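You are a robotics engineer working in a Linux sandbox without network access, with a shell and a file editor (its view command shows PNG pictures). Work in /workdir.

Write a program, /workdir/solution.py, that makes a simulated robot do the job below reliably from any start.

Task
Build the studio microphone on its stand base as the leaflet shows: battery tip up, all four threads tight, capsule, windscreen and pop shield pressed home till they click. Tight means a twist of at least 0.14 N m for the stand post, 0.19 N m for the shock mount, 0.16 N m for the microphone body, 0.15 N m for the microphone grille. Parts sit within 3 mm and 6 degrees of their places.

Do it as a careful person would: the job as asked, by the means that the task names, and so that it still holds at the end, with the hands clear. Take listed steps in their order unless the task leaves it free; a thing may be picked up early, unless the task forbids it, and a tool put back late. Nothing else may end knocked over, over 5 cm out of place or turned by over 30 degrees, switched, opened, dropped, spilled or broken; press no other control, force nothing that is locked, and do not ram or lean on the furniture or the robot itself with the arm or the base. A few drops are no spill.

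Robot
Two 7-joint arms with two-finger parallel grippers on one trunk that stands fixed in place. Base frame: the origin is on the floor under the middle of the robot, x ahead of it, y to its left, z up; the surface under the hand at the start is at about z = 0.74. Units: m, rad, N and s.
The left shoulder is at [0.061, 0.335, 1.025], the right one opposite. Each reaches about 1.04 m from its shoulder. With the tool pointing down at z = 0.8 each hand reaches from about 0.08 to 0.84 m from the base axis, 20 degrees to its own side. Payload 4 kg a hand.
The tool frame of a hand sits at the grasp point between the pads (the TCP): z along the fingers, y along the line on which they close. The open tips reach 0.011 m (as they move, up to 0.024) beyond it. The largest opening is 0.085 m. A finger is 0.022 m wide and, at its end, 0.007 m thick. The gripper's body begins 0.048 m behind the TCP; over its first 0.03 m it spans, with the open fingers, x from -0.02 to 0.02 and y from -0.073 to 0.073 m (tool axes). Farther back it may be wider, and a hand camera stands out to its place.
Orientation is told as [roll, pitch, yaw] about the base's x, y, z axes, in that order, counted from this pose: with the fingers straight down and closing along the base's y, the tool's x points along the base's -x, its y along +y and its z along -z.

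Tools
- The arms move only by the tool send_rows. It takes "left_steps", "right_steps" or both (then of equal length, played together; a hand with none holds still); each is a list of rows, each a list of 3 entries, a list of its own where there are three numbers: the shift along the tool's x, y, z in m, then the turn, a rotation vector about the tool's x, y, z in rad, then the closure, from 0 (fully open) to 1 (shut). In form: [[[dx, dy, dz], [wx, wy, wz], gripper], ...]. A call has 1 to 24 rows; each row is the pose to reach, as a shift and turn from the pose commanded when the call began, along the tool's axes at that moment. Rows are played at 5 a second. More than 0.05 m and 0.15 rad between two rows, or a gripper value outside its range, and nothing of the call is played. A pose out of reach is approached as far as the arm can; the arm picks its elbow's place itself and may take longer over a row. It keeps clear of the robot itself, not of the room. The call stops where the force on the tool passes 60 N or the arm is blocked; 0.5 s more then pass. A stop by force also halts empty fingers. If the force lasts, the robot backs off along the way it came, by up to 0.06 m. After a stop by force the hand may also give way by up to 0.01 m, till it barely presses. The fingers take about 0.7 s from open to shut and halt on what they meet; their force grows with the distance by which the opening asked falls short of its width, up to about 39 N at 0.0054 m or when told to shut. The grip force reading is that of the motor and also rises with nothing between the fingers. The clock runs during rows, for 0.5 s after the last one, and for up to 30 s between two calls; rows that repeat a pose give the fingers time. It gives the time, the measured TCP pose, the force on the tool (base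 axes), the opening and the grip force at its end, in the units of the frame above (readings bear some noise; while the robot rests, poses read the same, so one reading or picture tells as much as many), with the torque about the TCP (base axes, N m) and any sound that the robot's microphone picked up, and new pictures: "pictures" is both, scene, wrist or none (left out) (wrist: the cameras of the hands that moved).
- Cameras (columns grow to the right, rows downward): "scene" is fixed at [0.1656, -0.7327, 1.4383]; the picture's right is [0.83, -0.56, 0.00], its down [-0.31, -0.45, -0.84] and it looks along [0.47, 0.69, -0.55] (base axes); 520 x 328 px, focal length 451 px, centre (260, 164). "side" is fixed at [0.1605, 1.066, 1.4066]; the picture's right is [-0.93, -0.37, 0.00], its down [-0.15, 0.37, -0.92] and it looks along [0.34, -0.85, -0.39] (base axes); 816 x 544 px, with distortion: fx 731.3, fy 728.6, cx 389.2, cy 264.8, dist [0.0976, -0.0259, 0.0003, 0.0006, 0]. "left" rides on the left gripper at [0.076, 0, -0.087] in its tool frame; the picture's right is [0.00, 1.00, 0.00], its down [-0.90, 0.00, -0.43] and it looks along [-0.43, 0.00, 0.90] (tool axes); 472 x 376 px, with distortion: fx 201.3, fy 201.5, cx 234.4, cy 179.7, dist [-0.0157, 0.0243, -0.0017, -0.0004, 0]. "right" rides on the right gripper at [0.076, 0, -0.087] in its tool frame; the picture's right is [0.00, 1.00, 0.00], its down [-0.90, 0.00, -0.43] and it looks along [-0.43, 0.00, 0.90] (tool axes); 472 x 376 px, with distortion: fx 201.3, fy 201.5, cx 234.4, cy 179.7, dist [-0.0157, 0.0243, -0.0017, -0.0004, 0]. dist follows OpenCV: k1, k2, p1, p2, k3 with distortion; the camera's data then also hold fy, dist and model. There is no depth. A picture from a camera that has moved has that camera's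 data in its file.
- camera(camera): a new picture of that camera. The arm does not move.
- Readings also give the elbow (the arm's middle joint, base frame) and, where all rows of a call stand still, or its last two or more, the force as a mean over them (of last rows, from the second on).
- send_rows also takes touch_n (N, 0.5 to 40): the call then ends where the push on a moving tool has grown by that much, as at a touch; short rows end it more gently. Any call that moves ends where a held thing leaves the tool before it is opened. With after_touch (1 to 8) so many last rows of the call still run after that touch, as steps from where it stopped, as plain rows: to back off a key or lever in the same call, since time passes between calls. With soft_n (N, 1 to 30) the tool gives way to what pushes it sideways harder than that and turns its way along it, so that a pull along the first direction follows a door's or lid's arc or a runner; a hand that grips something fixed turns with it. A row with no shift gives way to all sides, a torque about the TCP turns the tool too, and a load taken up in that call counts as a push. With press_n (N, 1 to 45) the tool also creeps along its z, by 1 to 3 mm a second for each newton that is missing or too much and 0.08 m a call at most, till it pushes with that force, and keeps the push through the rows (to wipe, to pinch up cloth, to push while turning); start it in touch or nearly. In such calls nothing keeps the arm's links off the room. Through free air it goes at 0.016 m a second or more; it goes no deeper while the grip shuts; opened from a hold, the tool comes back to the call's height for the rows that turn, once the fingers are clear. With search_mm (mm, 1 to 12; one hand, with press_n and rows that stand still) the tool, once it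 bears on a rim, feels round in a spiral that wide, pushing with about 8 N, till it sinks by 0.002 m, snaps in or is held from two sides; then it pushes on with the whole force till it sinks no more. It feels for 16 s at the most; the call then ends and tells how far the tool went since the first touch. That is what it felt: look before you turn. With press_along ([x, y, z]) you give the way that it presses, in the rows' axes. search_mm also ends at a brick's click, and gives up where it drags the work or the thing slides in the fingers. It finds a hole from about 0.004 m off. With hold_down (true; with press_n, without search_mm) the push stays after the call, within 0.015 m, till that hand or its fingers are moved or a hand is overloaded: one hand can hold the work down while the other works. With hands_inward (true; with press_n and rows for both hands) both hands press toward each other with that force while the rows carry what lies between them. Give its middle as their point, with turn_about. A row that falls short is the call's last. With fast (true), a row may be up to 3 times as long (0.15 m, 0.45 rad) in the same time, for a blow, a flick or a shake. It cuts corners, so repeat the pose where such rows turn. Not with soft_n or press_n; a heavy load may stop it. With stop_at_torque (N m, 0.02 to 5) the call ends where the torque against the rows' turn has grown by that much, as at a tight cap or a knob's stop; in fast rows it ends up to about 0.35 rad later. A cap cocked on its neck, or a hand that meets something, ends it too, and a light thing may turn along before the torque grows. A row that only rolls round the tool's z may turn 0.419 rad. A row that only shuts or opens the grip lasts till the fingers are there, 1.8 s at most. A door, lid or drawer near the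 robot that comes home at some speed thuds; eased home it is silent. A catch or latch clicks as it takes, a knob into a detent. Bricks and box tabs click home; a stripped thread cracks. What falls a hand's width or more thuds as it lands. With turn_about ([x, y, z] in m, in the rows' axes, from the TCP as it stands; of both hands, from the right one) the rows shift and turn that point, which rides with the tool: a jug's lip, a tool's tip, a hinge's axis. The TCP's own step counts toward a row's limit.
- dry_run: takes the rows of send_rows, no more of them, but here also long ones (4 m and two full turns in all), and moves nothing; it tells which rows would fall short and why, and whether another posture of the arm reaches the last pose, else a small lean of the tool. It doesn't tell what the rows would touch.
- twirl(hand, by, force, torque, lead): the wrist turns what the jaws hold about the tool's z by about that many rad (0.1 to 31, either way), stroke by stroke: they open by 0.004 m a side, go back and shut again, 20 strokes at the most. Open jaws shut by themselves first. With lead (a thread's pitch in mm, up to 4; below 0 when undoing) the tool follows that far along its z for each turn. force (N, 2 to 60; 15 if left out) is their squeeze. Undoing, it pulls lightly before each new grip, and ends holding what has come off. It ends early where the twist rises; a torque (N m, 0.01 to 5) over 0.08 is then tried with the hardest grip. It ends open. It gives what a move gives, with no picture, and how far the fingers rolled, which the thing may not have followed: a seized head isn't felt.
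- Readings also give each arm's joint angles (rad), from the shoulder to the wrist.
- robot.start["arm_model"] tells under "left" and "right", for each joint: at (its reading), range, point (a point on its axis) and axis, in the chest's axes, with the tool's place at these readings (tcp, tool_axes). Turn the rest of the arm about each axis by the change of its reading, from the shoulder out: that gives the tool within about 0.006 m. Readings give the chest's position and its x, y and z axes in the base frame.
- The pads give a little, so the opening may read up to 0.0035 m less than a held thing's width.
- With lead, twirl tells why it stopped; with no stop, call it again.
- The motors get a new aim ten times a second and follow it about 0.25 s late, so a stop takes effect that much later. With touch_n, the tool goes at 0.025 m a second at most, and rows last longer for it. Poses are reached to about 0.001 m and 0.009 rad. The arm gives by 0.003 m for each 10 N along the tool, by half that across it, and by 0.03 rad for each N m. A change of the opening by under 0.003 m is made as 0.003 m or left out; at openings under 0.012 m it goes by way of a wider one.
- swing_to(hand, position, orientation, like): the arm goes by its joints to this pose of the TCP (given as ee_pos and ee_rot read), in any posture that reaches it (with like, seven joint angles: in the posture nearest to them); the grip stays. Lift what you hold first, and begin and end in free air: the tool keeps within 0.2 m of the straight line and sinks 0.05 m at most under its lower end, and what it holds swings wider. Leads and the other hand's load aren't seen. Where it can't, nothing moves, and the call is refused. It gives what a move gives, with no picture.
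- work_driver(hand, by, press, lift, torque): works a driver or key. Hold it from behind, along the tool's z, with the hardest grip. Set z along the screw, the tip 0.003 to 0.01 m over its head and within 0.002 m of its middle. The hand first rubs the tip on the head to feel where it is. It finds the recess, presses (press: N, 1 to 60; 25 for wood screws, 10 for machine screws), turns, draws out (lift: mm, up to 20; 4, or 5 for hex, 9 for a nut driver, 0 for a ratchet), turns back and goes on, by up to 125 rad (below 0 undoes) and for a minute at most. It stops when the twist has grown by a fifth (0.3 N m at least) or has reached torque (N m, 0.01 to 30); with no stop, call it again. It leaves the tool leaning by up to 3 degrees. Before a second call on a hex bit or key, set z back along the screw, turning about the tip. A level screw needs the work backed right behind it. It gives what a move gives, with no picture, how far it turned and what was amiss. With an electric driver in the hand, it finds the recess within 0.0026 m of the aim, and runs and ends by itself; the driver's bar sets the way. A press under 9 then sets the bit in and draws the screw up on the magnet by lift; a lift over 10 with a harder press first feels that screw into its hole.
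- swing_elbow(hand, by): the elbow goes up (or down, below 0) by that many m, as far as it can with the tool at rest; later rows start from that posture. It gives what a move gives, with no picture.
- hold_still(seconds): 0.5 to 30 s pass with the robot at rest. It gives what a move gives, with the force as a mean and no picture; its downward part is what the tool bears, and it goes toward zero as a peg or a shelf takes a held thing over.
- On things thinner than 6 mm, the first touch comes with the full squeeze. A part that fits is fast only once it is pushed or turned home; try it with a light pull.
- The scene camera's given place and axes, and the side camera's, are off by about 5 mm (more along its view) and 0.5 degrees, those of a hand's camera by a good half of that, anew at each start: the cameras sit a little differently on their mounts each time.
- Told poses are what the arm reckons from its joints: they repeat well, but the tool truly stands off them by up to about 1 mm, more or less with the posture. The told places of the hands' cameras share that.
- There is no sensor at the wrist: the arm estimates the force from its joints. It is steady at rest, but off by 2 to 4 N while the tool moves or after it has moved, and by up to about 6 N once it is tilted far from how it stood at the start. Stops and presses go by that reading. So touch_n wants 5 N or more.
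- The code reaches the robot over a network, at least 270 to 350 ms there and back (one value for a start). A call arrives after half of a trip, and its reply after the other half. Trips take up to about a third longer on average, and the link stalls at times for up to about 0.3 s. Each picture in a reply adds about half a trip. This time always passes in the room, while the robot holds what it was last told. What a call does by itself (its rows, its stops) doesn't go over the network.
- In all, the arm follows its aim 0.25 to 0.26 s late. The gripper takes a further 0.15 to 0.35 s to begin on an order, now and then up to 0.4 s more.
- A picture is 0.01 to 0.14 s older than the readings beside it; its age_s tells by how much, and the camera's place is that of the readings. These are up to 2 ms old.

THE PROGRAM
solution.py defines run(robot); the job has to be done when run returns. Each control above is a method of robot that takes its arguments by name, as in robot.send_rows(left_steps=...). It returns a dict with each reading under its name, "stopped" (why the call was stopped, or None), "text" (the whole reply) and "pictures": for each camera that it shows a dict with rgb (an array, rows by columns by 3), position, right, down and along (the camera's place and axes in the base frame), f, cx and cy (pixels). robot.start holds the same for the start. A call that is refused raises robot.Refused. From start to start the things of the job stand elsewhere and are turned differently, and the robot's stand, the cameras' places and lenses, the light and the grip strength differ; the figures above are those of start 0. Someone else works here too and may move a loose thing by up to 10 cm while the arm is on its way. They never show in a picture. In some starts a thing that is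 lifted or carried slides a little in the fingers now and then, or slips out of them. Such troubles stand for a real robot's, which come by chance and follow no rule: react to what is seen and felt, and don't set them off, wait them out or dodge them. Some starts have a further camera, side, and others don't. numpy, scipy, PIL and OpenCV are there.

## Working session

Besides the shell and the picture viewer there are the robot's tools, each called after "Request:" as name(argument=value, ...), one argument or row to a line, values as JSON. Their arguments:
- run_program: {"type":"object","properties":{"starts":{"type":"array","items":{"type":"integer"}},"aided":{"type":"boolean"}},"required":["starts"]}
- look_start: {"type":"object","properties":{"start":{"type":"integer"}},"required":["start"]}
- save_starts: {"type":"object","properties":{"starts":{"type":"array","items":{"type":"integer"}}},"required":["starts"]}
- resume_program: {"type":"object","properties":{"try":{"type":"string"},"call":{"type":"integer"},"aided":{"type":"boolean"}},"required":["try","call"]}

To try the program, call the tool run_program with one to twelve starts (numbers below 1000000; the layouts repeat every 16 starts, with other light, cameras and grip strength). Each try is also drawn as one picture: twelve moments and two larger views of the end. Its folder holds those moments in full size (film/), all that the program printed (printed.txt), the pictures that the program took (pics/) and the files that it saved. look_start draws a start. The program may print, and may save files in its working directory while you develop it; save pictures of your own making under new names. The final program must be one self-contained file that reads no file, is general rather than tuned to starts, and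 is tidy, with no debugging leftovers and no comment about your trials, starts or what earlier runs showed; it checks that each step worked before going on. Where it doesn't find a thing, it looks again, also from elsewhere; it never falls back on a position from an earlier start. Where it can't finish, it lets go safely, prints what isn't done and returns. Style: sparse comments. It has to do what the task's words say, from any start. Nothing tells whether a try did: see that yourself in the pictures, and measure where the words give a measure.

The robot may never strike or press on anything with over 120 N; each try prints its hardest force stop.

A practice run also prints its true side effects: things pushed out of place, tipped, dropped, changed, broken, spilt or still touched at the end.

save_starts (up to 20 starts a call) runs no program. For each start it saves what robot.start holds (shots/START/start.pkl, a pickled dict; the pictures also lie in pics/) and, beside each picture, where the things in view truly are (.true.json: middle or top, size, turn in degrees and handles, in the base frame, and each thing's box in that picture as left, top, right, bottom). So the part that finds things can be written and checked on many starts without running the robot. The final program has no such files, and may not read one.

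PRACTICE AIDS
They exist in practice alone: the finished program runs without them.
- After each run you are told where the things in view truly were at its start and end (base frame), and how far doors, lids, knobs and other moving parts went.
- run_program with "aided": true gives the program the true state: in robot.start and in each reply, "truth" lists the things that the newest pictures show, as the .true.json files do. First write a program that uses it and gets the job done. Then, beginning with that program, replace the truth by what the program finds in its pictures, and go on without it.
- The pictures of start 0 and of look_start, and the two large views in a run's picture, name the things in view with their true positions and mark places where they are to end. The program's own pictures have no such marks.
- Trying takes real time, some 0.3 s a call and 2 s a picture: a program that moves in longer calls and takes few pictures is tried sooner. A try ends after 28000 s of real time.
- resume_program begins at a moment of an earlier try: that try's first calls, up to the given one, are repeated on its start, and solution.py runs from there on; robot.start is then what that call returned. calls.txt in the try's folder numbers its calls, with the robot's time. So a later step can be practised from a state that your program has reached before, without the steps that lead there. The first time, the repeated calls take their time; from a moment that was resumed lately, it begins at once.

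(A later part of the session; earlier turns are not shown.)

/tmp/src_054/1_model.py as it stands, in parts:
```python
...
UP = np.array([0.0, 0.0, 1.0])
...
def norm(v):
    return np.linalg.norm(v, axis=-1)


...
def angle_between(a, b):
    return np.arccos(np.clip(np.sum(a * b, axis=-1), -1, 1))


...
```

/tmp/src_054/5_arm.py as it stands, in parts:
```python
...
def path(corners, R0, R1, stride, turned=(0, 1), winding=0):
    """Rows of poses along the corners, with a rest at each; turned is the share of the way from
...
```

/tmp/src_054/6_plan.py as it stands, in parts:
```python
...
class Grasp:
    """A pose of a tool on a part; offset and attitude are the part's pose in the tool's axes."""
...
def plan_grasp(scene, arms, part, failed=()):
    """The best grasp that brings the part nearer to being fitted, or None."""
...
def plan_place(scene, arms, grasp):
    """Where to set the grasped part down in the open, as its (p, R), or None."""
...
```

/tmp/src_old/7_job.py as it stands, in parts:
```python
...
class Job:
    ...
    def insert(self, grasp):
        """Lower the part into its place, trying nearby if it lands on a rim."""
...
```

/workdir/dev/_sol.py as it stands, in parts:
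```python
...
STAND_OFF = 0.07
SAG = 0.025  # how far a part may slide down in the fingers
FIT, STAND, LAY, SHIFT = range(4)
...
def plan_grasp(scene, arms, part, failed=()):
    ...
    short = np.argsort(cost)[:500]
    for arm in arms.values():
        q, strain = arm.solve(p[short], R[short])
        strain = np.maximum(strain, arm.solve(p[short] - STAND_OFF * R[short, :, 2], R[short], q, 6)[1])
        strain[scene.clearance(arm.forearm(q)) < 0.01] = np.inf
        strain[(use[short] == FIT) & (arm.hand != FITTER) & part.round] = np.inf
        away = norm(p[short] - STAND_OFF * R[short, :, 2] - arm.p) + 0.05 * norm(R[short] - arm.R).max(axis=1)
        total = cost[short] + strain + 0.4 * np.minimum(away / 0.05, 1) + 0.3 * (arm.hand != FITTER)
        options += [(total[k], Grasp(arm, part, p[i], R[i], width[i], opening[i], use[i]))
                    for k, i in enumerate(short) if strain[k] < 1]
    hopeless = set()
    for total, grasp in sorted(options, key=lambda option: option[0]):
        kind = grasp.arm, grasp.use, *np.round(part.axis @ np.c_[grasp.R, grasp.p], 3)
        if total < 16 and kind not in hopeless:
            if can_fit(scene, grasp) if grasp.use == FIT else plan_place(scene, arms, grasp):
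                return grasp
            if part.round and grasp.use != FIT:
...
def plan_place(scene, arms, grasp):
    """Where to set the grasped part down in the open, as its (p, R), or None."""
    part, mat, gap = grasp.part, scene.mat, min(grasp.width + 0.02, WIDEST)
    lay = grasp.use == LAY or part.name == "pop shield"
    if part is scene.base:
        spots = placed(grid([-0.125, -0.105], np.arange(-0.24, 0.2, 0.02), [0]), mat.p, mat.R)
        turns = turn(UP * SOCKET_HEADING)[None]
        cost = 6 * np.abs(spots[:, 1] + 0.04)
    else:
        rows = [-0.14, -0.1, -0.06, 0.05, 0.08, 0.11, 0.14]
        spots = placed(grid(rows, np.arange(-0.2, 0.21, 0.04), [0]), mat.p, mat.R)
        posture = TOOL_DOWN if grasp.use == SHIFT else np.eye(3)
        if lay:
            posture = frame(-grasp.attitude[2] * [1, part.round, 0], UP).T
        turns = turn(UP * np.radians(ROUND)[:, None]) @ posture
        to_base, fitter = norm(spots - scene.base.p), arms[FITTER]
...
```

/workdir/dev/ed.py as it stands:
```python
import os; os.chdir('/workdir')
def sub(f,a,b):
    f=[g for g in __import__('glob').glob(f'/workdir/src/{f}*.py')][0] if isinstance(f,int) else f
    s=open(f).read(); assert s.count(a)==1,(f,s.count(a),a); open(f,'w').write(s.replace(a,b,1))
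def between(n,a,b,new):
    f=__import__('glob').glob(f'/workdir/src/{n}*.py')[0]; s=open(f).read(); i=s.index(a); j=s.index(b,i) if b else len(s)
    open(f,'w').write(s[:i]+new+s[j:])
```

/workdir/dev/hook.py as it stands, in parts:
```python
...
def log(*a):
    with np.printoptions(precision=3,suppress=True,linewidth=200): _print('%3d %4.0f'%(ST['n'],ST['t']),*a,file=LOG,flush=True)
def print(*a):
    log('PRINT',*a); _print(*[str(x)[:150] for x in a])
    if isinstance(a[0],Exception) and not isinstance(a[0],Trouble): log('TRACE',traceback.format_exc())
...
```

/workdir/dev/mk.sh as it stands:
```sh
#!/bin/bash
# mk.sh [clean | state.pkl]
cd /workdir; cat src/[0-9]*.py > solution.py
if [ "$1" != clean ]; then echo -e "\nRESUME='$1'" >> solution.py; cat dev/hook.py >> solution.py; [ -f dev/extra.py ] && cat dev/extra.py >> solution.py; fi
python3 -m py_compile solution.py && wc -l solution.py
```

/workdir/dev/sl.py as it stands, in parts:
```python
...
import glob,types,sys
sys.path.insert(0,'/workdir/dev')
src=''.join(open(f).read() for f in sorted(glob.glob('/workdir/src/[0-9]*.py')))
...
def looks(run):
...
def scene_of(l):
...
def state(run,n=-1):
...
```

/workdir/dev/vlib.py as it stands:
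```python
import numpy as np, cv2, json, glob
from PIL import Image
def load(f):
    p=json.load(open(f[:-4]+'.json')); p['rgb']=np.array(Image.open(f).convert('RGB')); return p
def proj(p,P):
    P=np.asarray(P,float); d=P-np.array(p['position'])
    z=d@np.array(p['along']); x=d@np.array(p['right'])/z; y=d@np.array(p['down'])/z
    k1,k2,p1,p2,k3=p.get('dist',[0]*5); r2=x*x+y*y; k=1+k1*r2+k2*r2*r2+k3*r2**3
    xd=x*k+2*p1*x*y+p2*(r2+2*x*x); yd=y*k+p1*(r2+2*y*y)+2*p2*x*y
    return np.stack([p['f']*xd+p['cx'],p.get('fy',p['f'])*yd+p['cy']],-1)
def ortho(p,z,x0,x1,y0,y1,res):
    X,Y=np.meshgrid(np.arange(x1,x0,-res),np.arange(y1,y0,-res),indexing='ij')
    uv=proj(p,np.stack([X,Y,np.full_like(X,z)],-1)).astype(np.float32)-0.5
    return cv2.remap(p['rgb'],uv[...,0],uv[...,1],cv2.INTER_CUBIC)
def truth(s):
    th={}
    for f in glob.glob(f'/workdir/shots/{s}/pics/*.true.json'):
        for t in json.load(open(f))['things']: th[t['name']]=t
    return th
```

View /workdir/runs/055_start172/film.png

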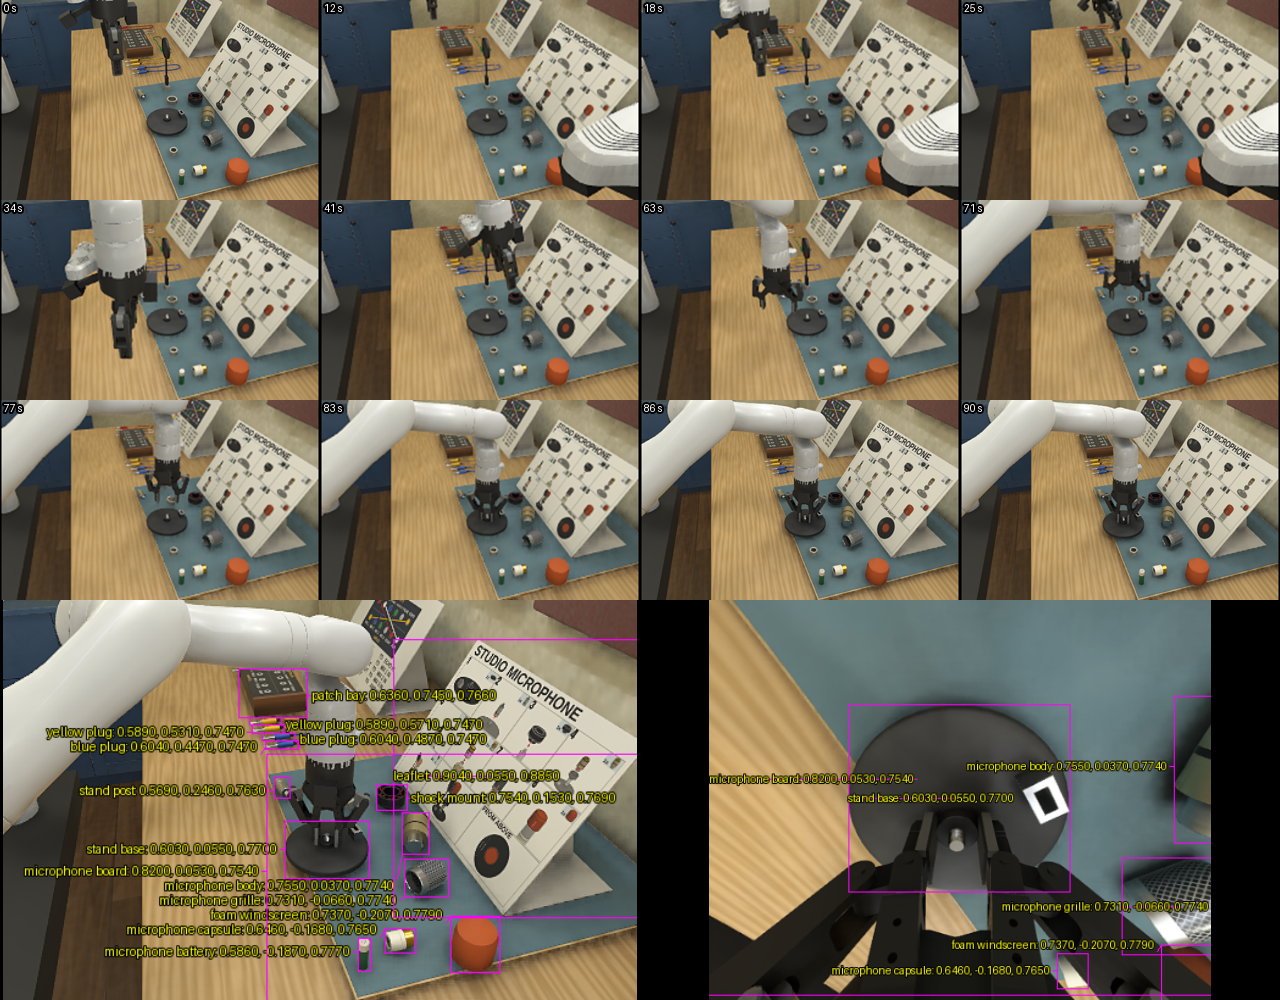

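```bash
cd /workdir; export OMP_NUM_THREADS=1 OPENBLAS_NUM_THREADS=1; cat > /tmp/e.py <<'E'
import sys; sys.path.insert(0,'/workdir/dev')
from ed import *
sub(6,'''        options += [(total[k], Grasp(''','''        if part is scene.base:
            lever = norm((p[short] - 0.2 * R[short, :, 2] - arm.pivots[1])[:, :2])
            total += np.clip((lever - LIFT_REACH) / 0.008, 0, 5)
        options += [(total[k], Grasp(''')
sub(6,'''SAG = 0.025 ''','''LIFT_REACH = 0.645  # from a shoulder; farther out, the heavy base drags
SAG = 0.025 ''')
E
python3 /tmp/e.py; cat > /tmp/a.py <<'E'
import sys; sys.path.insert(0,'/workdir/dev')
from sl import *
for s in list(range(172,184))+[168,169,170,171]:
    d=glob.glob(f'/workdir/runs/05[34]_start{s}')[0]; L=looks(d)
    _,arms=state(d.split('/')[-1],0)
    n=[int(l.split()[0]) for l in open(d+'/log.txt') if 'there' in l][0]
    sc=scene_of(L[n]); sc.fitted=[]
    g=plan_grasp(sc,arms,sc.base)
    print(s,s%16,g.arm.hand,'lean %.0f'%np.degrees(angle_between(g.R[:,2],-UP)),'rel %.0f'%np.degrees(angle_between(g.R[:,2],-sc.base.axis)),'d %.3f'%norm((g.p-g.arm.pivots[1])[:2]),'lever %.3f'%norm((g.p-.2*g.R[:,2]-g.arm.pivots[1])[:2]),'margin %.0f'%((g.opening-g.width)*500), np.round(plan_place(sc,arms,g)[0],3))
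E
python3 /tmp/a.py
```

```text
172 12 left lean 0 rel 0 d 0.612 lever 0.612 margin 12 [ 0.436 -0.036  0.74 ]
173 13 left lean 0 rel 0 d 0.480 lever 0.480 margin 12 [ 0.386 -0.021  0.74 ]
174 14 right lean 15 rel 15 d 0.674 lever 0.625 margin 12 [ 0.441 -0.041  0.74 ]
175 15 left lean 0 rel 0 d 0.638 lever 0.638 margin 12 [0.436 0.055 0.74 ]
176 0 right lean 9 rel 0 d 0.616 lever 0.589 margin 12 [ 0.446 -0.044  0.74 ]
177 1 right lean 11 rel 0 d 0.467 lever 0.433 margin 12 [ 0.342 -0.036  0.74 ]
178 2 right lean 0 rel 0 d 0.654 lever 0.654 margin 12 [ 0.427 -0.033  0.74 ]
179 3 right lean 0 rel 0 d 0.508 lever 0.508 margin 12 [ 0.342 -0.041  0.74 ]
180 4 right lean 8 rel 0 d 0.603 lever 0.582 margin 12 [ 0.376 -0.031  0.74 ]
181 5 right lean 0 rel 0 d 0.594 lever 0.594 margin 12 [0.325 0.007 0.74 ]
182 6 right lean 4 rel 0 d 0.501 lever 0.512 margin 12 [ 0.321 -0.048  0.74 ]
183 7 right lean 1 rel 0 d 0.574 lever 0.570 margin 12 [ 0.446 -0.046  0.74 ]
168 8 right lean 8 rel 0 d 0.498 lever 0.473 margin 12 [0.375 0.011 0.74 ]
169 9 right lean 0 rel 0 d 0.581 lever 0.581 margin 12 [ 0.335 -0.041  0.74 ]
170 10 right lean 0 rel 0 d 0.575 lever 0.575 margin 12 [ 0.324 -0.037  0.74 ]
171 11 right lean 2 rel 0 d 0.523 lever 0.518 margin 12 [ 0.414 -0.045  0.74 ]
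```

```bash
cd /workdir; export OMP_NUM_THREADS=1 OPENBLAS_NUM_THREADS=1; dev/mk.sh; timeout 500 python3 dev/mock.py 12 13 2>&1 | tail -3; grep -c "touch at" runs/054_start173/log.txt; grep -nE "== step|touch at|hold|tower|calib" runs/054_start173/log.txt | cut -c1-110 | awk '{printf "%s%s", (/touch/? " "$6 : "\n"$0), ""}' | cut -c1-260
```

```text
1850 solution.py
12 ok 452c 125s 
13 ok 439c 152s 
58

1:  0    0 == step post +13.6 +13.5
13:113  279 calib left (-1.6 1.0 -2.5 -1.5 -0.8 -2.1) at (391.7 -2.8 758.0) tilt 0
14:129  318 calib right (-2.0 -2.9 2.1 2.5 -3.3 3.5) at (390.2 -2.9 758.0) tilt 0
15:135  334 tower at (390.2 -2.6 758.0) tilt 0 F F
32:196  505 hold at (429.4 -34.3 841.5) tilt 0 F F
37:234  678 == step shock mount
38:240  694 tower at (390.1 -2.6 758.0) tilt 0 F
49:274  783 hold at (428.0 -35.4 875.1) tilt 0 F F F F F F F F F F F F F F F F F F
70:354 1020 == step body
71:360 1034 tower at (390.1 -2.9 758.0) tilt 0 F F
88:416 1181 hold at (427.8 -35.6 920.5) tilt 0 F F
93:452 1334 == step battery
94:458 1348 tower at (389.7 -2.9 758.0) tilt 0 F
105:495 1462 hold at (427.4 -35.1 967.7) tilt 0 F F F F F F F F F F F F
119:534 1557 == step capsule
120:539 1569 tower at (390.1 -2.9 758.0) tilt 0 F F
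132:580 1665 hold at (428.9 -32.9 973.5) tilt 1 F F F
139:594 1696 == step grille
140:599 1709 tower at (390.1 -2.9 758.0) tilt 0
145:618 1762 hold at (426.9 -35.9 1005.0) tilt 0 F F F F
152:657 1915 == step windscreen
153:662 1929 tower at (389.5 -2.8 758.0) tilt 0 F
167:699 2026 hold at (428.1 -35.3 1018.2) tilt 1 F F F F
174:715 2061 == step pop shield
175:720 2073 tower at (389.9 -2.3 758.0) tilt 0
180:735 2108 hold at (468.2 -72.1 922.3) tilt 0 F F
```

Request:
run_program(
  starts=[184,185,186,187,188,189,190,191,192,193,194,206],
)

```text
start 184: the program ran to its end; ended at 1934 s after 658 calls; force stops 0; side effects: none; picture: runs/056_start184/film.png
truly, at the start (base frame, m): stand base middle [0.506, -0.111, 0.768], turned -11.0 degrees; microphone battery middle [0.503, -0.351, 0.765], turned 132.0 degrees; stand post middle [0.556, 0.05, 0.763], turned -60.0 degrees; shock mount middle [0.509, 0.134, 0.769], turned -43.0 degrees; microphone body middle [0.704, -0.123, 0.774], turned -161.0 degrees; microphone capsule middle [0.59, -0.355, 0.765], turned -118.0 degrees; microphone grille middle [0.616, -0.232, 0.774], turned 170.0 degrees; foam windscreen middle [0.696, -0.33, 0.779], turned 7.0 degrees; pop shield middle [0.616, 0.111, 0.861], turned -87.0 degrees
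truly, at the end (base frame, m): stand base middle [0.371, -0.04, 0.758], turned 36.0 degrees; microphone battery middle [0.371, -0.04, 0.892], turned 128.0 degrees; stand post middle [0.371, -0.04, 0.792], turned 67.0 degrees; shock mount middle [0.371, -0.04, 0.825], turned -170.0 degrees; microphone body middle [0.371, -0.04, 0.864], turned -155.0 degrees; microphone capsule middle [0.371, -0.04, 0.92], turned 138.0 degrees; microphone grille middle [0.371, -0.04, 0.923], turned -170.0 degrees; foam windscreen middle [0.371, -0.04, 0.934], turned 2.0 degrees; pop shield middle [0.403, -0.082, 0.865], turned 35.0 degrees; patch bay middle [0.586, 0.645, 0.766], turned -90.0 degrees; album middle [0.548, -0.555, 0.748], turned -95.0 degrees; mailer left back ear middle [0.51, -0.7, 0.741], turned to 0.0 degrees (shut 90.0, open 0.0); tuner box middle [0.433, -0.528, 0.749], turned -3.0 degrees; yellow plug middle [0.539, 0.471, 0.747], turned -90.0 degrees; mailer left inner wall middle [0.413, -0.626, 0.741], turned to 0.0 degrees (shut 90.0, open 0.0); mailer left lid wing middle [0.609, -0.714, 0.741], turned to 0.0 degrees (shut 90.0, open 0.0)
truly, parts that move: mailer left back ear turns from 90 (shut) to 0 (open) degrees: 0 at the start, 0 to 0 on the way, 0 at the end; mailer left inner wall turns from 90 (shut) to 0 (open) degrees: 0 at the start, 0 to 0 on the way, 0 at the end; mailer left lid wing turns from 90 (shut) to 0 (open) degrees: 0 at the start, 0 to 0 on the way, 0 at the end; mailer left wall top turns from 90 (shut) to 0 (open) degrees: 0 at the start, 0 to 0 on the way, 0 at the end; mailer left outer wall turns from 90 (shut) to 0 (open) degrees: 0 at the start, 0 to 0 on the way, 0 at the end

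start 185: the program ran to its end; ended at 1875 s after 652 calls; force stops 0; side effects: none; picture: runs/056_start185/film.png
truly, at the start (base frame, m): stand base middle [0.615, -0.172, 0.77], turned 102.0 degrees; microphone battery middle [0.43, -0.393, 0.747], turned 90.0 degrees; stand post middle [0.444, -0.146, 0.758], turned 147.0 degrees; shock mount middle [0.466, 0.059, 0.769], turned -168.0 degrees; microphone body middle [0.651, 0.013, 0.774], turned -19.0 degrees; microphone capsule middle [0.665, -0.32, 0.765], turned -158.0 degrees; microphone grille middle [0.479, -0.337, 0.774], turned -113.0 degrees; foam windscreen middle [0.599, -0.404, 0.779], turned -146.0 degrees; pop shield middle [0.584, 0.085, 0.861], turned -90.0 degrees
truly, at the end (base frame, m): stand base middle [0.331, -0.049, 0.758], turned 46.0 degrees; microphone battery middle [0.332, -0.049, 0.892], turned -59.0 degrees; stand post middle [0.331, -0.049, 0.792], turned 14.0 degrees; shock mount middle [0.331, -0.049, 0.825], turned 82.0 degrees; microphone body middle [0.331, -0.049, 0.864], turned 4.0 degrees; microphone capsule middle [0.331, -0.049, 0.92], turned -86.0 degrees; microphone grille middle [0.331, -0.049, 0.923], turned -139.0 degrees; foam windscreen middle [0.331, -0.049, 0.934], turned -118.0 degrees; pop shield middle [0.37, -0.086, 0.865], turned 48.0 degrees; patch bay middle [0.536, 0.595, 0.766], turned -90.0 degrees; album middle [0.498, -0.605, 0.748], turned -95.0 degrees; green plug middle [0.662, 0.503, 0.747], turned 0.0 degrees; tuner box middle [0.383, -0.578, 0.749], turned -3.0 degrees; mailer left lid wing middle [0.559, -0.764, 0.741], turned to 0.0 degrees (shut 90.0, open 0.0); mailer left back ear middle [0.46,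 -0.75, 0.741], turned to 0.0 degrees (shut 90.0, open 0.0); yellow plug middle [0.489, 0.421, 0.747], turned -90.0 degrees
truly, parts that move: mailer left lid wing turns from 90 (shut) to 0 (open) degrees: 0 at the start, 0 to 0 on the way, 0 at the end; mailer left back ear turns from 90 (shut) to 0 (open) degrees: 0 at the start, 0 to 0 on the way, 0 at the end; mailer left inner wall turns from 90 (shut) to 0 (open) degrees: 0 at the start, 0 to 0 on the way, 0 at the end; mailer left wall top turns from 90 (shut) to 0 (open) degrees: 0 at the start, 0 to 0 on the way, 0 at the end; mailer left outer wall turns from 90 (shut) to 0 (open) degrees: 0 at the start, 0 to 0 on the way, 0 at the end

start 186: the program ran to its end; ended at 2040 s after 713 calls; force stops 0; side effects: none; picture: runs/056_start186/film.png
truly, at the start (base frame, m): stand base middle [0.535, -0.015, 0.77], turned -89.0 degrees; microphone battery middle [0.47, -0.277, 0.777], turned 0.0 degrees; stand post middle [0.464, 0.078, 0.763], turned -83.0 degrees; shock mount middle [0.507, 0.253, 0.769], turned -22.0 degrees; microphone body middle [0.645, 0.207, 0.774], turned -24.0 degrees; microphone capsule middle [0.592, -0.316, 0.753], turned -85.0 degrees; microphone grille middle [0.451, -0.169, 0.773], turned -179.0 degrees; foam windscreen middle [0.57, -0.179, 0.779], turned -172.0 degrees; pop shield middle [0.569, 0.214, 0.861], turned -89.0 degrees; leaflet middle [0.796, -0.01, 0.885], turned -89.0 degrees; microphone board middle [0.712, -0.012, 0.754], turned -89.0 degrees
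truly, at the end (base frame, m): stand base middle [0.324, -0.042, 0.758], turned 40.0 degrees; microphone battery middle [0.324, -0.042, 0.892], turned -7.0 degrees; stand post middle [0.324, -0.042, 0.792], turned 119.0 degrees; shock mount middle [0.324, -0.042, 0.825], turned -129.0 degrees; microphone body middle [0.324, -0.042, 0.864], turned 135.0 degrees; microphone capsule middle [0.324, -0.042, 0.92], turned 94.0 degrees; microphone grille middle [0.324, -0.042, 0.923], turned 72.0 degrees; foam windscreen middle [0.324, -0.042, 0.934], turned -151.0 degrees; pop shield middle [0.358, -0.082, 0.865], turned 40.0 degrees; patch bay middle [0.536, 0.695, 0.766], turned -90.0 degrees; mailer left lid wing middle [0.559, -0.664, 0.741], turned to 0.0 degrees (shut 90.0, open 0.0); yellow plug middle [0.489, 0.521, 0.747], turned -90.0 degrees; album middle [0.498, -0.505, 0.748], turned -95.0 degrees; mailer left back ear middle [0.46, -0.65, 0.741], turned to 0.0 degrees (shut 90.0, open 0.0); green plug middle [0.662, 0.603, 0.747], turned 0.0 degrees; yellow plug middle [0.489, 0.481, 0.747], turned -90.0 degrees
truly, parts that move: mailer left lid wing turns from 90 (shut) to 0 (open) degrees: 0 at the start, 0 to 0 on the way, 0 at the end; mailer left back ear turns from 90 (shut) to 0 (open) degrees: 0 at the start, 0 to 0 on the way, 0 at the end; mailer left wall top turns from 90 (shut) to 0 (open) degrees: 0 at the start, 0 to 0 on the way, 0 at the end; mailer left inner wall turns from 90 (shut) to 0 (open) degrees: 0 at the start, 0 to 0 on the way, 0 at the end; mailer left outer wall turns from 90 (shut) to 0 (open) degrees: 0 at the start, 0 to 0 on the way, 0 at the end; mailer back wall turns from 90 (shut) to 0 (open) degrees: -0 at the start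, -0 to -0 on the way, -0 at the end; mailer tuck flap turns from 90 (shut) to 0 (open) degrees: -0 at the start, -0 to -0 on the way, -0 at the end; mailer lid turns from 90 (shut) to 0 (open) degrees: -0 at the start, -0 to -0 on the way, -0 at the end
the body slipped out of the fingers

start 187: the program ran to its end; ended at 1886 s after 648 calls; force stops 0; side effects: none; picture: runs/056_start187/film.png
truly, at the start (base frame, m): stand base middle [0.532, -0.114, 0.77], turned 166.0 degrees; microphone battery middle [0.718, -0.37, 0.777], turned 80.0 degrees; stand post middle [0.494, 0.153, 0.751], turned 168.0 degrees; shock mount middle [0.574, 0.109, 0.769], turned 38.0 degrees; microphone body middle [0.704, -0.063, 0.774], turned -31.0 degrees; microphone capsule middle [0.662, -0.379, 0.765], turned 118.0 degrees; microphone grille middle [0.638, -0.283, 0.774], turned 93.0 degrees; foam windscreen middle [0.714, -0.192, 0.779], turned 113.0 degrees; pop shield middle [0.637, 0.12, 0.861], turned -90.0 degrees; blue plug middle [0.554, 0.297, 0.747], turned -90.0 degrees; blue plug middle [0.554, 0.337, 0.747], turned -90.0 degrees; yellow plug middle [0.539, 0.381, 0.747], turned -90.0 degrees
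truly, at the end (base frame, m): stand base middle [0.388, -0.047, 0.758], turned 33.0 degrees; microphone battery middle [0.388, -0.048, 0.892], turned 75.0 degrees; stand post middle [0.388, -0.047, 0.792], turned -23.0 degrees; shock mount middle [0.388, -0.047, 0.825], turned 110.0 degrees; microphone body middle [0.388, -0.047, 0.864], turned 30.0 degrees; microphone capsule middle [0.388, -0.047, 0.92], turned -55.0 degrees; microphone grille middle [0.388, -0.047, 0.923], turned 15.0 degrees; foam windscreen middle [0.388, -0.047, 0.934], turned 151.0 degrees; pop shield middle [0.418, -0.092, 0.865], turned 32.0 degrees; patch bay middle [0.586, 0.595, 0.766], turned -90.0 degrees; album middle [0.548, -0.605, 0.748], turned -95.0 degrees; tuner box middle [0.433, -0.578, 0.749], turned -3.0 degrees; mailer left inner wall middle [0.413, -0.676, 0.741], turned to 0.0 degrees (shut 90.0, open 0.0); mailer left back ear middle [0.51, -0.75, 0.741], turned to 0.0 degrees (shut 90.0, open 0.0); mailer left wall top middle [0.413, -0.71, 0.741], turned to 0.0 degrees (shut 90.0, open 0.0); yellow plug middle [0.539, 0.421, 0.747], turned -90.0 degrees
truly, parts that move: mailer left inner wall turns from 90 (shut) to 0 (open) degrees: 0 at the start, 0 to 0 on the way, 0 at the end; mailer left back ear turns from 90 (shut) to 0 (open) degrees: 0 at the start, 0 to 0 on the way, 0 at the end; mailer left wall top turns from 90 (shut) to 0 (open) degrees: 0 at the start, 0 to 0 on the way, 0 at the end; mailer left lid wing turns from 90 (shut) to 0 (open) degrees: 0 at the start, 0 to 0 on the way, 0 at the end; mailer left outer wall turns from 90 (shut) to 0 (open) degrees: 0 at the start, 0 to 0 on the way, 0 at the end
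the shock mount slipped out of the fingers

start 188: the program ran to its end; ended at 1960 s after 703 calls; force stops 0; side effects: none; picture: runs/056_start188/film.png
truly, at the start (base frame, m): stand base middle [0.619, 0.064, 0.77], turned 97.0 degrees; microphone battery middle [0.586, -0.187, 0.777], turned 127.0 degrees; stand post middle [0.569, 0.246, 0.763], turned -171.0 degrees; shock mount middle [0.754, 0.153, 0.769], turned -51.0 degrees; microphone body middle [0.755, 0.037, 0.774], turned 64.0 degrees; microphone capsule middle [0.646, -0.167, 0.765], turned 90.0 degrees; microphone grille middle [0.731, -0.066, 0.774], turned -162.0 degrees; foam windscreen middle [0.737, -0.207, 0.779], turned 84.0 degrees; pop shield middle [0.675, 0.278, 0.861], turned -88.0 degrees
truly, at the end (base frame, m): stand base middle [0.433, -0.035, 0.758], turned 41.0 degrees; microphone battery middle [0.433, -0.034, 0.892], turned 114.0 degrees; stand post middle [0.433, -0.035, 0.792], turned -176.0 degrees; shock mount middle [0.433, -0.035, 0.825], turned -29.0 degrees; microphone body middle [0.433, -0.035, 0.864], turned 24.0 degrees; microphone capsule middle [0.433, -0.035, 0.92], turned 118.0 degrees; microphone grille middle [0.433, -0.035, 0.923], turned -111.0 degrees; foam windscreen middle [0.433, -0.035, 0.934], turned 120.0 degrees; pop shield middle [0.468, -0.074, 0.865], turned 42.0 degrees; yellow plug middle [0.589, 0.571, 0.747], turned -90.0 degrees; mailer left back ear middle [0.56, -0.6, 0.741], turned to 0.0 degrees (shut 90.0, open 0.0); yellow plug middle [0.589, 0.531, 0.747], turned -90.0 degrees; mailer left outer wall middle [0.463, -0.595, 0.741], turned to 0.0 degrees (shut 90.0, open 0.0); mailer left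 wall top middle [0.463, -0.56, 0.741], turned to 0.0 degrees (shut 90.0, open 0.0); mailer left inner wall middle [0.463, -0.526, 0.741], turned to 0.0 degrees (shut 90.0, open 0.0); patch bay middle [0.636, 0.745, 0.766], turned -90.0 degrees
truly, parts that move: mailer left back ear turns from 90 (shut) to 0 (open) degrees: 0 at the start, 0 to 0 on the way, 0 at the end; mailer left outer wall turns from 90 (shut) to 0 (open) degrees: 0 at the start, 0 to 0 on the way, 0 at the end; mailer left wall top turns from 90 (shut) to 0 (open) degrees: 0 at the start, 0 to 0 on the way, 0 at the end; mailer left inner wall turns from 90 (shut) to 0 (open) degrees: 0 at the start, 0 to 0 on the way, 0 at the end; mailer left lid wing turns from 90 (shut) to 0 (open) degrees: 0 at the start, 0 to 0 on the way, 0 at the end; mailer back wall turns from 90 (shut) to 0 (open) degrees: -0 at the start, -0 to -0 on the way, -0 at the end; mailer lid turns from 90 (shut) to 0 (open) degrees: -0 at the start, -0 to -0 on the way, -0 at the end; mailer tuck flap turns from 90 (shut) to 0 (open) degrees: -0 at the start, -0 to -0 on the way, -0 at the end
the shock mount slipped out of the fingers
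the capsule slipped out of the fingers

start 189: the program ran to its end; ended at 2157 s after 742 calls; force stops 0; side effects: none; picture: runs/056_start189/film.png
truly, at the start (base frame, m): stand base middle [0.519, 0.185, 0.767], turned 147.0 degrees; microphone battery middle [0.503, -0.125, 0.777], turned -17.0 degrees; stand post middle [0.69, -0.17, 0.763], turned 36.0 degrees; shock mount middle [0.707, -0.034, 0.769], turned -95.0 degrees; microphone body middle [0.624, -0.012, 0.774], turned 7.0 degrees; microphone capsule middle [0.687, -0.269, 0.765], turned -115.0 degrees; microphone grille middle [0.614, -0.226, 0.78], turned -93.0 degrees; foam windscreen middle [0.526, -0.364, 0.779], turned -109.0 degrees; pop shield middle [0.639, 0.131, 0.861], turned -93.0 degrees; blue plug middle [0.554, 0.347, 0.747], turned -90.0 degrees; blue plug middle [0.554, 0.387, 0.747], turned -90.0 degrees; yellow plug middle [0.539, 0.431, 0.747], turned -90.0 degrees
truly, at the end (base frame, m): stand base middle [0.374, 0.045, 0.758], turned 30.0 degrees; microphone battery middle [0.375, 0.045, 0.892], turned -6.0 degrees; stand post middle [0.374, 0.045, 0.792], turned 130.0 degrees; shock mount middle [0.374, 0.045, 0.825], turned -173.0 degrees; microphone body middle [0.374, 0.045, 0.864], turned 75.0 degrees; microphone capsule middle [0.374, 0.045, 0.92], turned -107.0 degrees; microphone grille middle [0.374, 0.045, 0.923], turned 175.0 degrees; foam windscreen middle [0.374, 0.045, 0.934], turned -105.0 degrees; pop shield middle [0.401, 0.0, 0.865], turned 32.0 degrees; patch bay middle [0.586, 0.645, 0.766], turned -90.0 degrees; album middle [0.548, -0.555, 0.748], turned -95.0 degrees; mailer left back ear middle [0.51, -0.7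, 0.741], turned to 0.0 degrees (shut 90.0, open 0.0); tuner box middle [0.433, -0.528, 0.749], turned -3.0 degrees; yellow plug middle [0.539, 0.471, 0.747], turned -90.0 degrees; mailer left inner wall middle [0.413, -0.626, 0.741], turned to 0.0 degrees (shut 90.0, open 0.0); mailer left lid wing middle [0.609, -0.714, 0.741], turned to 0.0 degrees (shut 90.0, open 0.0)
truly, parts that move: mailer left back ear turns from 90 (shut) to 0 (open) degrees: 0 at the start, 0 to 0 on the way, 0 at the end; mailer left inner wall turns from 90 (shut) to 0 (open) degrees: 0 at the start, 0 to 0 on the way, 0 at the end; mailer left lid wing turns from 90 (shut) to 0 (open) degrees: 0 at the start, 0 to 0 on the way, 0 at the end; mailer left wall top turns from 90 (shut) to 0 (open) degrees: 0 at the start, 0 to 0 on the way, 0 at the end; mailer left outer wall turns from 90 (shut) to 0 (open) degrees: 0 at the start, 0 to 0 on the way, 0 at the end
the base is not where it was
the windscreen slipped out of the fingers

start 190: the program ran to its end; ended at 2035 s after 703 calls; force stops 0; side effects: none; picture: runs/056_start190/film.png
truly, at the start (base frame, m): stand base middle [0.685, -0.067, 0.77], turned 176.0 degrees; microphone battery middle [0.57, -0.305, 0.777], turned -24.0 degrees; stand post middle [0.709, 0.066, 0.763], turned -136.0 degrees; shock mount middle [0.717, 0.216, 0.769], turned 85.0 degrees; microphone body middle [0.573, 0.158, 0.774], turned 0.0 degrees; microphone capsule middle [0.569, -0.231, 0.765], turned -179.0 degrees; microphone grille middle [0.644, -0.244, 0.774], turned 154.0 degrees; foam windscreen middle [0.694, -0.314, 0.779], turned 86.0 degrees; pop shield middle [0.653, 0.166, 0.861], turned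 -85.0 degrees
truly, at the end (base frame, m): stand base middle [0.446, -0.038, 0.758], turned 47.0 degrees; microphone battery middle [0.446, -0.038, 0.892], turned 4.0 degrees; stand post middle [0.446, -0.038, 0.792], turned 17.0 degrees; shock mount middle [0.446, -0.038, 0.825], turned -37.0 degrees; microphone body middle [0.446, -0.038, 0.864], turned -107.0 degrees; microphone capsule middle [0.446, -0.038, 0.92], turned 116.0 degrees; microphone grille middle [0.446, -0.038, 0.923], turned -149.0 degrees; foam windscreen middle [0.446, -0.038, 0.934], turned 75.0 degrees; pop shield middle [0.485, -0.075, 0.865], turned 47.0 degrees; mailer left back ear middle [0.56, -0.65, 0.741], turned to 0.0 degrees (shut 90.0, open 0.0); mailer left wall top middle [0.463, -0.61, 0.741], turned to 0.0 degrees (shut 90.0, open 0.0); mailer left inner wall middle [0.463, -0.576, 0.741], turned to 0.0 degrees (shut 90.0, open 0.0); album middle [0.598, -0.505, 0.748], turned -95.0 degrees; mailer left outer wall middle [0.463, -0.645, 0.741], turned to 0.0 degrees (shut 90.0, open 0.0); tuner box middle [0.483, -0.478, 0.749], turned -3.0 degrees; mailer left lid wing middle [0.659, -0.664, 0.741], turned to 0.0 degrees (shut 90.0, open 0.0)
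truly, parts that move: mailer left back ear turns from 90 (shut) to 0 (open) degrees: 0 at the start, 0 to 0 on the way, 0 at the end; mailer left wall top turns from 90 (shut) to 0 (open) degrees: 0 at the start, 0 to 0 on the way, 0 at the end; mailer left inner wall turns from 90 (shut) to 0 (open) degrees: 0 at the start, 0 to 0 on the way, 0 at the end; mailer left outer wall turns from 90 (shut) to 0 (open) degrees: 0 at the start, 0 to 0 on the way, 0 at the end; mailer left lid wing turns from 90 (shut) to 0 (open) degrees: 0 at the start, 0 to 0 on the way, 0 at the end
the post slipped out of the fingers

start 191: the program ran to its end; ended at 1862 s after 608 calls; force stops 0; side effects: none; picture: runs/056_start191/film.png
truly, at the start (base frame, m): stand base middle [0.644, 0.076, 0.77], turned -89.0 degrees; microphone battery middle [0.562, -0.039, 0.777], turned -6.0 degrees; stand post middle [0.539, 0.201, 0.758], turned 150.0 degrees; shock mount middle [0.602, 0.271, 0.769], turned 9.0 degrees; microphone body middle [0.75, -0.069, 0.774], turned -170.0 degrees; microphone capsule middle [0.622, -0.042, 0.765], turned -174.0 degrees; microphone grille middle [0.676, -0.054, 0.78], turned -89.0 degrees; foam windscreen middle [0.541, -0.194, 0.774], turned -117.0 degrees; pop shield middle [0.678, 0.304, 0.861], turned -89.0 degrees; blue plug middle [0.604, 0.497, 0.747], turned -90.0 degrees
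truly, at the end (base frame, m): stand base middle [0.434, 0.051, 0.758], turned 45.0 degrees; microphone battery middle [0.434, 0.05, 0.892], turned -15.0 degrees; stand post middle [0.434, 0.051, 0.792], turned 50.0 degrees; shock mount middle [0.434, 0.051, 0.825], turned -81.0 degrees; microphone body middle [0.434, 0.051, 0.864], turned -133.0 degrees; microphone capsule middle [0.434, 0.051, 0.92], turned 145.0 degrees; microphone grille middle [0.434, 0.051, 0.923], turned 179.0 degrees; foam windscreen middle [0.434, 0.051, 0.934], turned 159.0 degrees; pop shield middle [0.472, 0.013, 0.865], turned 46.0 degrees; yellow plug middle [0.589, 0.581, 0.747], turned -90.0 degrees; yellow plug middle [0.589, 0.621, 0.747], turned -90.0 degrees; blue plug middle [0.604, 0.537, 0.747], turned -90.0 degrees; mailer left back ear middle [0.56, -0.55, 0.741], turned to 0.0 degrees (shut 90.0, open 0.0); mailer back wall middle [0.561, -0.685, 0.741], turned to -0.0 degrees (shut 90.0, open 0.0); blue plug middle [0.604, 0.497, 0.747], turned -90.0 degrees; mailer left outer wall middle [0.463, -0.545, 0.741], turned to 0.0 degrees (shut 90.0, open 0.0)
truly, parts that move: mailer left back ear turns from 90 (shut) to 0 (open) degrees: 0 at the start, 0 to 0 on the way, 0 at the end; mailer back wall turns from 90 (shut) to 0 (open) degrees: -0 at the start, -0 to -0 on the way, -0 at the end; mailer left outer wall turns from 90 (shut) to 0 (open) degrees: 0 at the start, 0 to 0 on the way, 0 at the end; mailer left wall top turns from 90 (shut) to 0 (open) degrees: 0 at the start, 0 to 0 on the way, 0 at the end; mailer left lid wing turns from 90 (shut) to 0 (open) degrees: 0 at the start, 0 to 0 on the way, 0 at the end; mailer lid turns from 90 (shut) to 0 (open)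 degrees: -0 at the start, -0 to -0 on the way, -0 at the end; mailer left inner wall turns from 90 (shut) to 0 (open) degrees: 0 at the start, 0 to 0 on the way, 0 at the end

start 192: the program ran to its end; ended at 1916 s after 673 calls; force stops 0; side effects: none; picture: runs/056_start192/film.png
truly, at the start (base frame, m): stand base middle [0.546, 0.046, 0.766], turned 112.0 degrees; microphone battery middle [0.737, 0.116, 0.777], turned -111.0 degrees; stand post middle [0.628, -0.08, 0.763], turned -160.0 degrees; shock mount middle [0.741, -0.02, 0.769], turned -29.0 degrees; microphone body middle [0.74, 0.229, 0.774], turned -103.0 degrees; microphone capsule middle [0.745, -0.155, 0.765], turned 79.0 degrees; microphone grille middle [0.776, -0.377, 0.762], turned 82.0 degrees; foam windscreen middle [0.643, -0.208, 0.779], turned -98.0 degrees; pop shield middle [0.687, 0.266, 0.861], turned -89.0 degrees; plectrum tin middle [0.378, -0.38, 0.748], turned -84.0 degrees; tuner box middle [0.483, -0.378, 0.749], turned -3.0 degrees
truly, at the end (base frame, m): stand base middle [0.444, -0.04, 0.758], turned 39.0 degrees; microphone battery middle [0.444, -0.039, 0.892], turned -85.0 degrees; stand post middle [0.444, -0.04, 0.792], turned 146.0 degrees; shock mount middle [0.444, -0.04, 0.825], turned -37.0 degrees; microphone body middle [0.444, -0.04, 0.864], turned 161.0 degrees; microphone capsule middle [0.444, -0.04, 0.92], turned 125.0 degrees; microphone grille middle [0.444, -0.04, 0.923], turned -123.0 degrees; foam windscreen middle [0.444, -0.04, 0.934], turned -74.0 degrees; pop shield middle [0.478, -0.081, 0.865], turned 41.0 degrees; yellow plug middle [0.589, 0.581, 0.747], turned -90.0 degrees; yellow plug middle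 [0.589, 0.621, 0.747], turned -90.0 degrees; mailer left back ear middle [0.56, -0.55, 0.741], turned to 0.0 degrees (shut 90.0, open 0.0); blue plug middle [0.604, 0.537, 0.747], turned -90.0 degrees; mailer back wall middle [0.561, -0.685, 0.741], turned to -0.0 degrees (shut 90.0, open 0.0); mailer left outer wall middle [0.463, -0.545, 0.741], turned to 0.0 degrees (shut 90.0, open 0.0); blue plug middle [0.604, 0.497, 0.747], turned -90.0 degrees
truly, parts that move: mailer left back ear turns from 90 (shut) to 0 (open) degrees: 0 at the start, 0 to 0 on the way, 0 at the end; mailer back wall turns from 90 (shut) to 0 (open) degrees: -0 at the start, -0 to -0 on the way, -0 at the end; mailer left outer wall turns from 90 (shut) to 0 (open) degrees: 0 at the start, 0 to 0 on the way, 0 at the end; mailer left wall top turns from 90 (shut) to 0 (open) degrees: 0 at the start, 0 to 0 on the way, 0 at the end; mailer left lid wing turns from 90 (shut) to 0 (open) degrees: 0 at the start, 0 to 0 on the way, 0 at the end; mailer lid turns from 90 (shut) to 0 (open) degrees: -0 at the start, -0 to -0 on the way, -0 at the end; mailer left inner wall turns from 90 (shut) to 0 (open) degrees: 0 at the start, 0 to 0 on the way, 0 at the end; mailer tuck flap turns from 90 (shut) to 0 (open) degrees: -0 at the start, -0 to -0 on the way, -0 at the end

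start 193: the program ran to its end; ended at 1941 s after 667 calls; force stops 0; side effects: none; picture: runs/056_start193/film.png
truly, at the start (base frame, m): stand base middle [0.439, -0.067, 0.766], turned 90.0 degrees; microphone battery middle [0.634, -0.224, 0.777], turned -107.0 degrees; stand post middle [0.487, -0.21, 0.763], turned -105.0 degrees; shock mount middle [0.656, 0.231, 0.769], turned -46.0 degrees; microphone body middle [0.644, 0.14, 0.774], turned 38.0 degrees; microphone capsule middle [0.59, -0.054, 0.765], turned -100.0 degrees; microphone grille middle [0.611, -0.134, 0.774], turned 131.0 degrees; foam windscreen middle [0.532, -0.301, 0.779], turned -5.0 degrees; pop shield middle [0.576, 0.184, 0.861], turned -91.0 degrees; tuner box middle [0.383, -0.478, 0.749], turned -3.0 degrees; plectrum tin middle [0.278, -0.48, 0.748], turned -84.0 degrees
truly, at the end (base frame, m): stand base middle [0.345, -0.04, 0.758], turned 38.0 degrees; microphone battery middle [0.346, -0.04, 0.892], turned -107.0 degrees; stand post middle [0.345, -0.04, 0.792], turned -146.0 degrees; shock mount middle [0.345, -0.04, 0.825], turned -148.0 degrees; microphone body middle [0.345, -0.04, 0.864], turned 175.0 degrees; microphone capsule middle [0.345, -0.04, 0.92], turned 148.0 degrees; microphone grille middle [0.345, -0.04, 0.923], turned -136.0 degrees; foam windscreen middle [0.345, -0.04, 0.934], turned -1.0 degrees; pop shield middle [0.378, -0.082, 0.865], turned 38.0 degrees; patch bay middle [0.536, 0.695, 0.766], turned -90.0 degrees; yellow plug middle [0.489, 0.521, 0.747], turned -90.0 degrees; mailer left lid wing middle [0.559, -0.664, 0.741], turned to 0.0 degrees (shut 90.0, open 0.0); album middle [0.498, -0.505, 0.748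], turned -95.0 degrees; mailer left back ear middle [0.46, -0.65, 0.741], turned to 0.0 degrees (shut 90.0, open 0.0); green plug middle [0.662, 0.603, 0.747], turned 0.0 degrees; yellow plug middle [0.489, 0.481, 0.747], turned -90.0 degrees
truly, parts that move: mailer left lid wing turns from 90 (shut) to 0 (open) degrees: 0 at the start, 0 to 0 on the way, 0 at the end; mailer left back ear turns from 90 (shut) to 0 (open) degrees: 0 at the start, 0 to 0 on the way, 0 at the end; mailer left wall top turns from 90 (shut) to 0 (open) degrees: 0 at the start, 0 to 0 on the way, 0 at the end; mailer left inner wall turns from 90 (shut) to 0 (open) degrees: 0 at the start, 0 to 0 on the way, 0 at the end; mailer left outer wall turns from 90 (shut) to 0 (open) degrees: 0 at the start, 0 to 0 on the way, 0 at the end; mailer lid turns from 90 (shut) to 0 (open) degrees: -0 at the start, -0 to -0 on the way, -0 at the end; mailer tuck flap turns from 90 (shut) to 0 (open) degrees: -0 at the start, -0 to -0 on the way, -0 at the end; mailer back wall turns from 90 (shut) to 0 (open) degrees: -0 at the start, -0 to -0 on the way, -0 at the end

start 194: the program ran to its end; ended at 1930 s after 677 calls; force stops 0; side effects: none; picture: runs/056_start194/film.png
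truly, at the start (base frame, m): stand base middle [0.635, -0.015, 0.77], turned -90.0 degrees; microphone battery middle [0.761, -0.122, 0.777], turned -109.0 degrees; stand post middle [0.736, 0.133, 0.763], turned -93.0 degrees; shock mount middle [0.571, 0.149, 0.769], turned -117.0 degrees; microphone body middle [0.756, 0.208, 0.774], turned -149.0 degrees; microphone capsule middle [0.74, -0.257, 0.765], turned -145.0 degrees; microphone grille middle [0.677, -0.126, 0.774], turned -56.0 degrees; foam windscreen middle [0.556, -0.292, 0.776], turned -7.0 degrees; pop shield middle [0.673, 0.213, 0.861], turned -90.0 degrees; blue plug middle [0.604, 0.397, 0.747], turned -90.0 degrees; blue plug middle [0.604, 0.437, 0.747], turned -90.0 degrees; yellow plug middle [0.589, 0.481, 0.747], turned -90.0 degrees; yellow plug middle [0.589, 0.521, 0.747], turned -90.0 degrees
truly, at the end (base frame, m): stand base middle [0.426, -0.032, 0.758], turned 28.0 degrees; microphone battery middle [0.426, -0.031, 0.892], turned -114.0 degrees; stand post middle [0.426, -0.032, 0.792], turned -147.0 degrees; shock mount middle [0.426, -0.032, 0.825], turned 164.0 degrees; microphone body middle [0.426, -0.032, 0.864], turned -124.0 degrees; microphone capsule middle [0.426, -0.032, 0.92], turned 154.0 degrees; microphone grille middle [0.426, -0.032, 0.923], turned 144.0 degrees; foam windscreen middle [0.426, -0.032, 0.934], turned 16.0 degrees; pop shield middle [0.45, -0.078, 0.865], turned 27.0 degrees; patch bay middle [0.636, 0.695, 0.766], turned -90.0 degrees; mailer left back ear middle [0.56, -0.65, 0.741], turned to 0.0 degrees (shut 90.0, open 0.0); yellow plug middle [0.589, 0.521, 0.747], turned -90.0 degrees; mailer left wall top middle [0.463, -0.61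, 0.741], turned to 0.0 degrees (shut 90.0, open 0.0); mailer left inner wall middle [0.463, -0.576, 0.741], turned to 0.0 degrees (shut 90.0, open 0.0); mailer left outer wall middle [0.463, -0.645, 0.741], turned to 0.0 degrees (shut 90.0, open 0.0); album middle [0.598, -0.505, 0.748], turned -95.0 degrees
truly, parts that move: mailer left back ear turns from 90 (shut) to 0 (open) degrees: 0 at the start, 0 to 0 on the way, 0 at the end; mailer left wall top turns from 90 (shut) to 0 (open) degrees: 0 at the start, 0 to 0 on the way, 0 at the end; mailer left inner wall turns from 90 (shut) to 0 (open) degrees: 0 at the start, 0 to 0 on the way, 0 at the end; mailer left outer wall turns from 90 (shut) to 0 (open) degrees: 0 at the start, 0 to 0 on the way, 0 at the end; mailer left lid wing turns from 90 (shut) to 0 (open) degrees: 0 at the start, 0 to 0 on the way, 0 at the end; mailer lid turns from 90 (shut) to 0 (open) degrees: -0 at the start, -0 to -0 on the way, -0 at the end

start 206: the program ran to its end; ended at 2251 s after 770 calls; force stops 0; side effects: none; picture: runs/056_start206/film.png
truly, at the start (base frame, m): stand base middle [0.685, -0.067, 0.77], turned 176.0 degrees; microphone battery middle [0.57, -0.305, 0.777], turned -24.0 degrees; stand post middle [0.709, 0.066, 0.763], turned -136.0 degrees; shock mount middle [0.717, 0.216, 0.769], turned 85.0 degrees; microphone body middle [0.573, 0.158, 0.774], turned 0.0 degrees; microphone capsule middle [0.569, -0.231, 0.765], turned -179.0 degrees; microphone grille middle [0.644, -0.244, 0.774], turned 154.0 degrees; foam windscreen middle [0.694, -0.314, 0.779], turned 86.0 degrees; pop shield middle [0.653, 0.166, 0.861], turned -85.0 degrees
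truly, at the end (base frame, m): stand base middle [0.438, -0.039, 0.758], turned 46.0 degrees; microphone battery middle [0.438, -0.039, 0.892], turned -39.0 degrees; stand post middle [0.438, -0.039, 0.792], turned 64.0 degrees; shock mount middle [0.438, -0.039, 0.825], turned 173.0 degrees; microphone body middle [0.438, -0.039, 0.864], turned -46.0 degrees; microphone capsule middle [0.438, -0.039, 0.92], turned 146.0 degrees; microphone grille middle [0.438, -0.039, 0.923], turned 143.0 degrees; foam windscreen middle [0.438, -0.039, 0.934], turned 122.0 degrees; pop shield middle [0.476, -0.076, 0.865], turned 47.0 degrees; patch bay middle [0.636, 0.695, 0.766], turned -90.0 degrees; mailer left back ear middle [0.56, -0.65, 0.741], turned to 0.0 degrees (shut 90.0, open 0.0); yellow plug middle [0.589, 0.521, 0.747], turned -90.0 degrees; mailer left wall top middle [0.463, -0.61, 0.741], turned to 0.0 degrees (shut 90.0, open 0.0); mailer left inner wall middle [0.463, -0.576, 0.741], turned to 0.0 degrees (shut 90.0, open 0.0); album middle [0.598, -0.505, 0.748], turned -95.0 degrees; mailer left outer wall middle [0.463, -0.645, 0.741], turned to 0.0 degrees (shut 90.0, open 0.0)
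truly, parts that move: mailer left back ear turns from 90 (shut) to 0 (open) degrees: 0 at the start, 0 to 0 on the way, 0 at the end; mailer left wall top turns from 90 (shut) to 0 (open) degrees: 0 at the start, 0 to 0 on the way, 0 at the end; mailer left inner wall turns from 90 (shut) to 0 (open) degrees: 0 at the start, 0 to 0 on the way, 0 at the end; mailer left outer wall turns from 90 (shut) to 0 (open) degrees: 0 at the start, 0 to 0 on the way, 0 at the end; mailer left lid wing turns from 90 (shut) to 0 (open) degrees: 0 at the start, 0 to 0 on the way, 0 at the end
the post slipped out of the fingers
the body slipped out of the fingers
the body slipped out of the fingers
```

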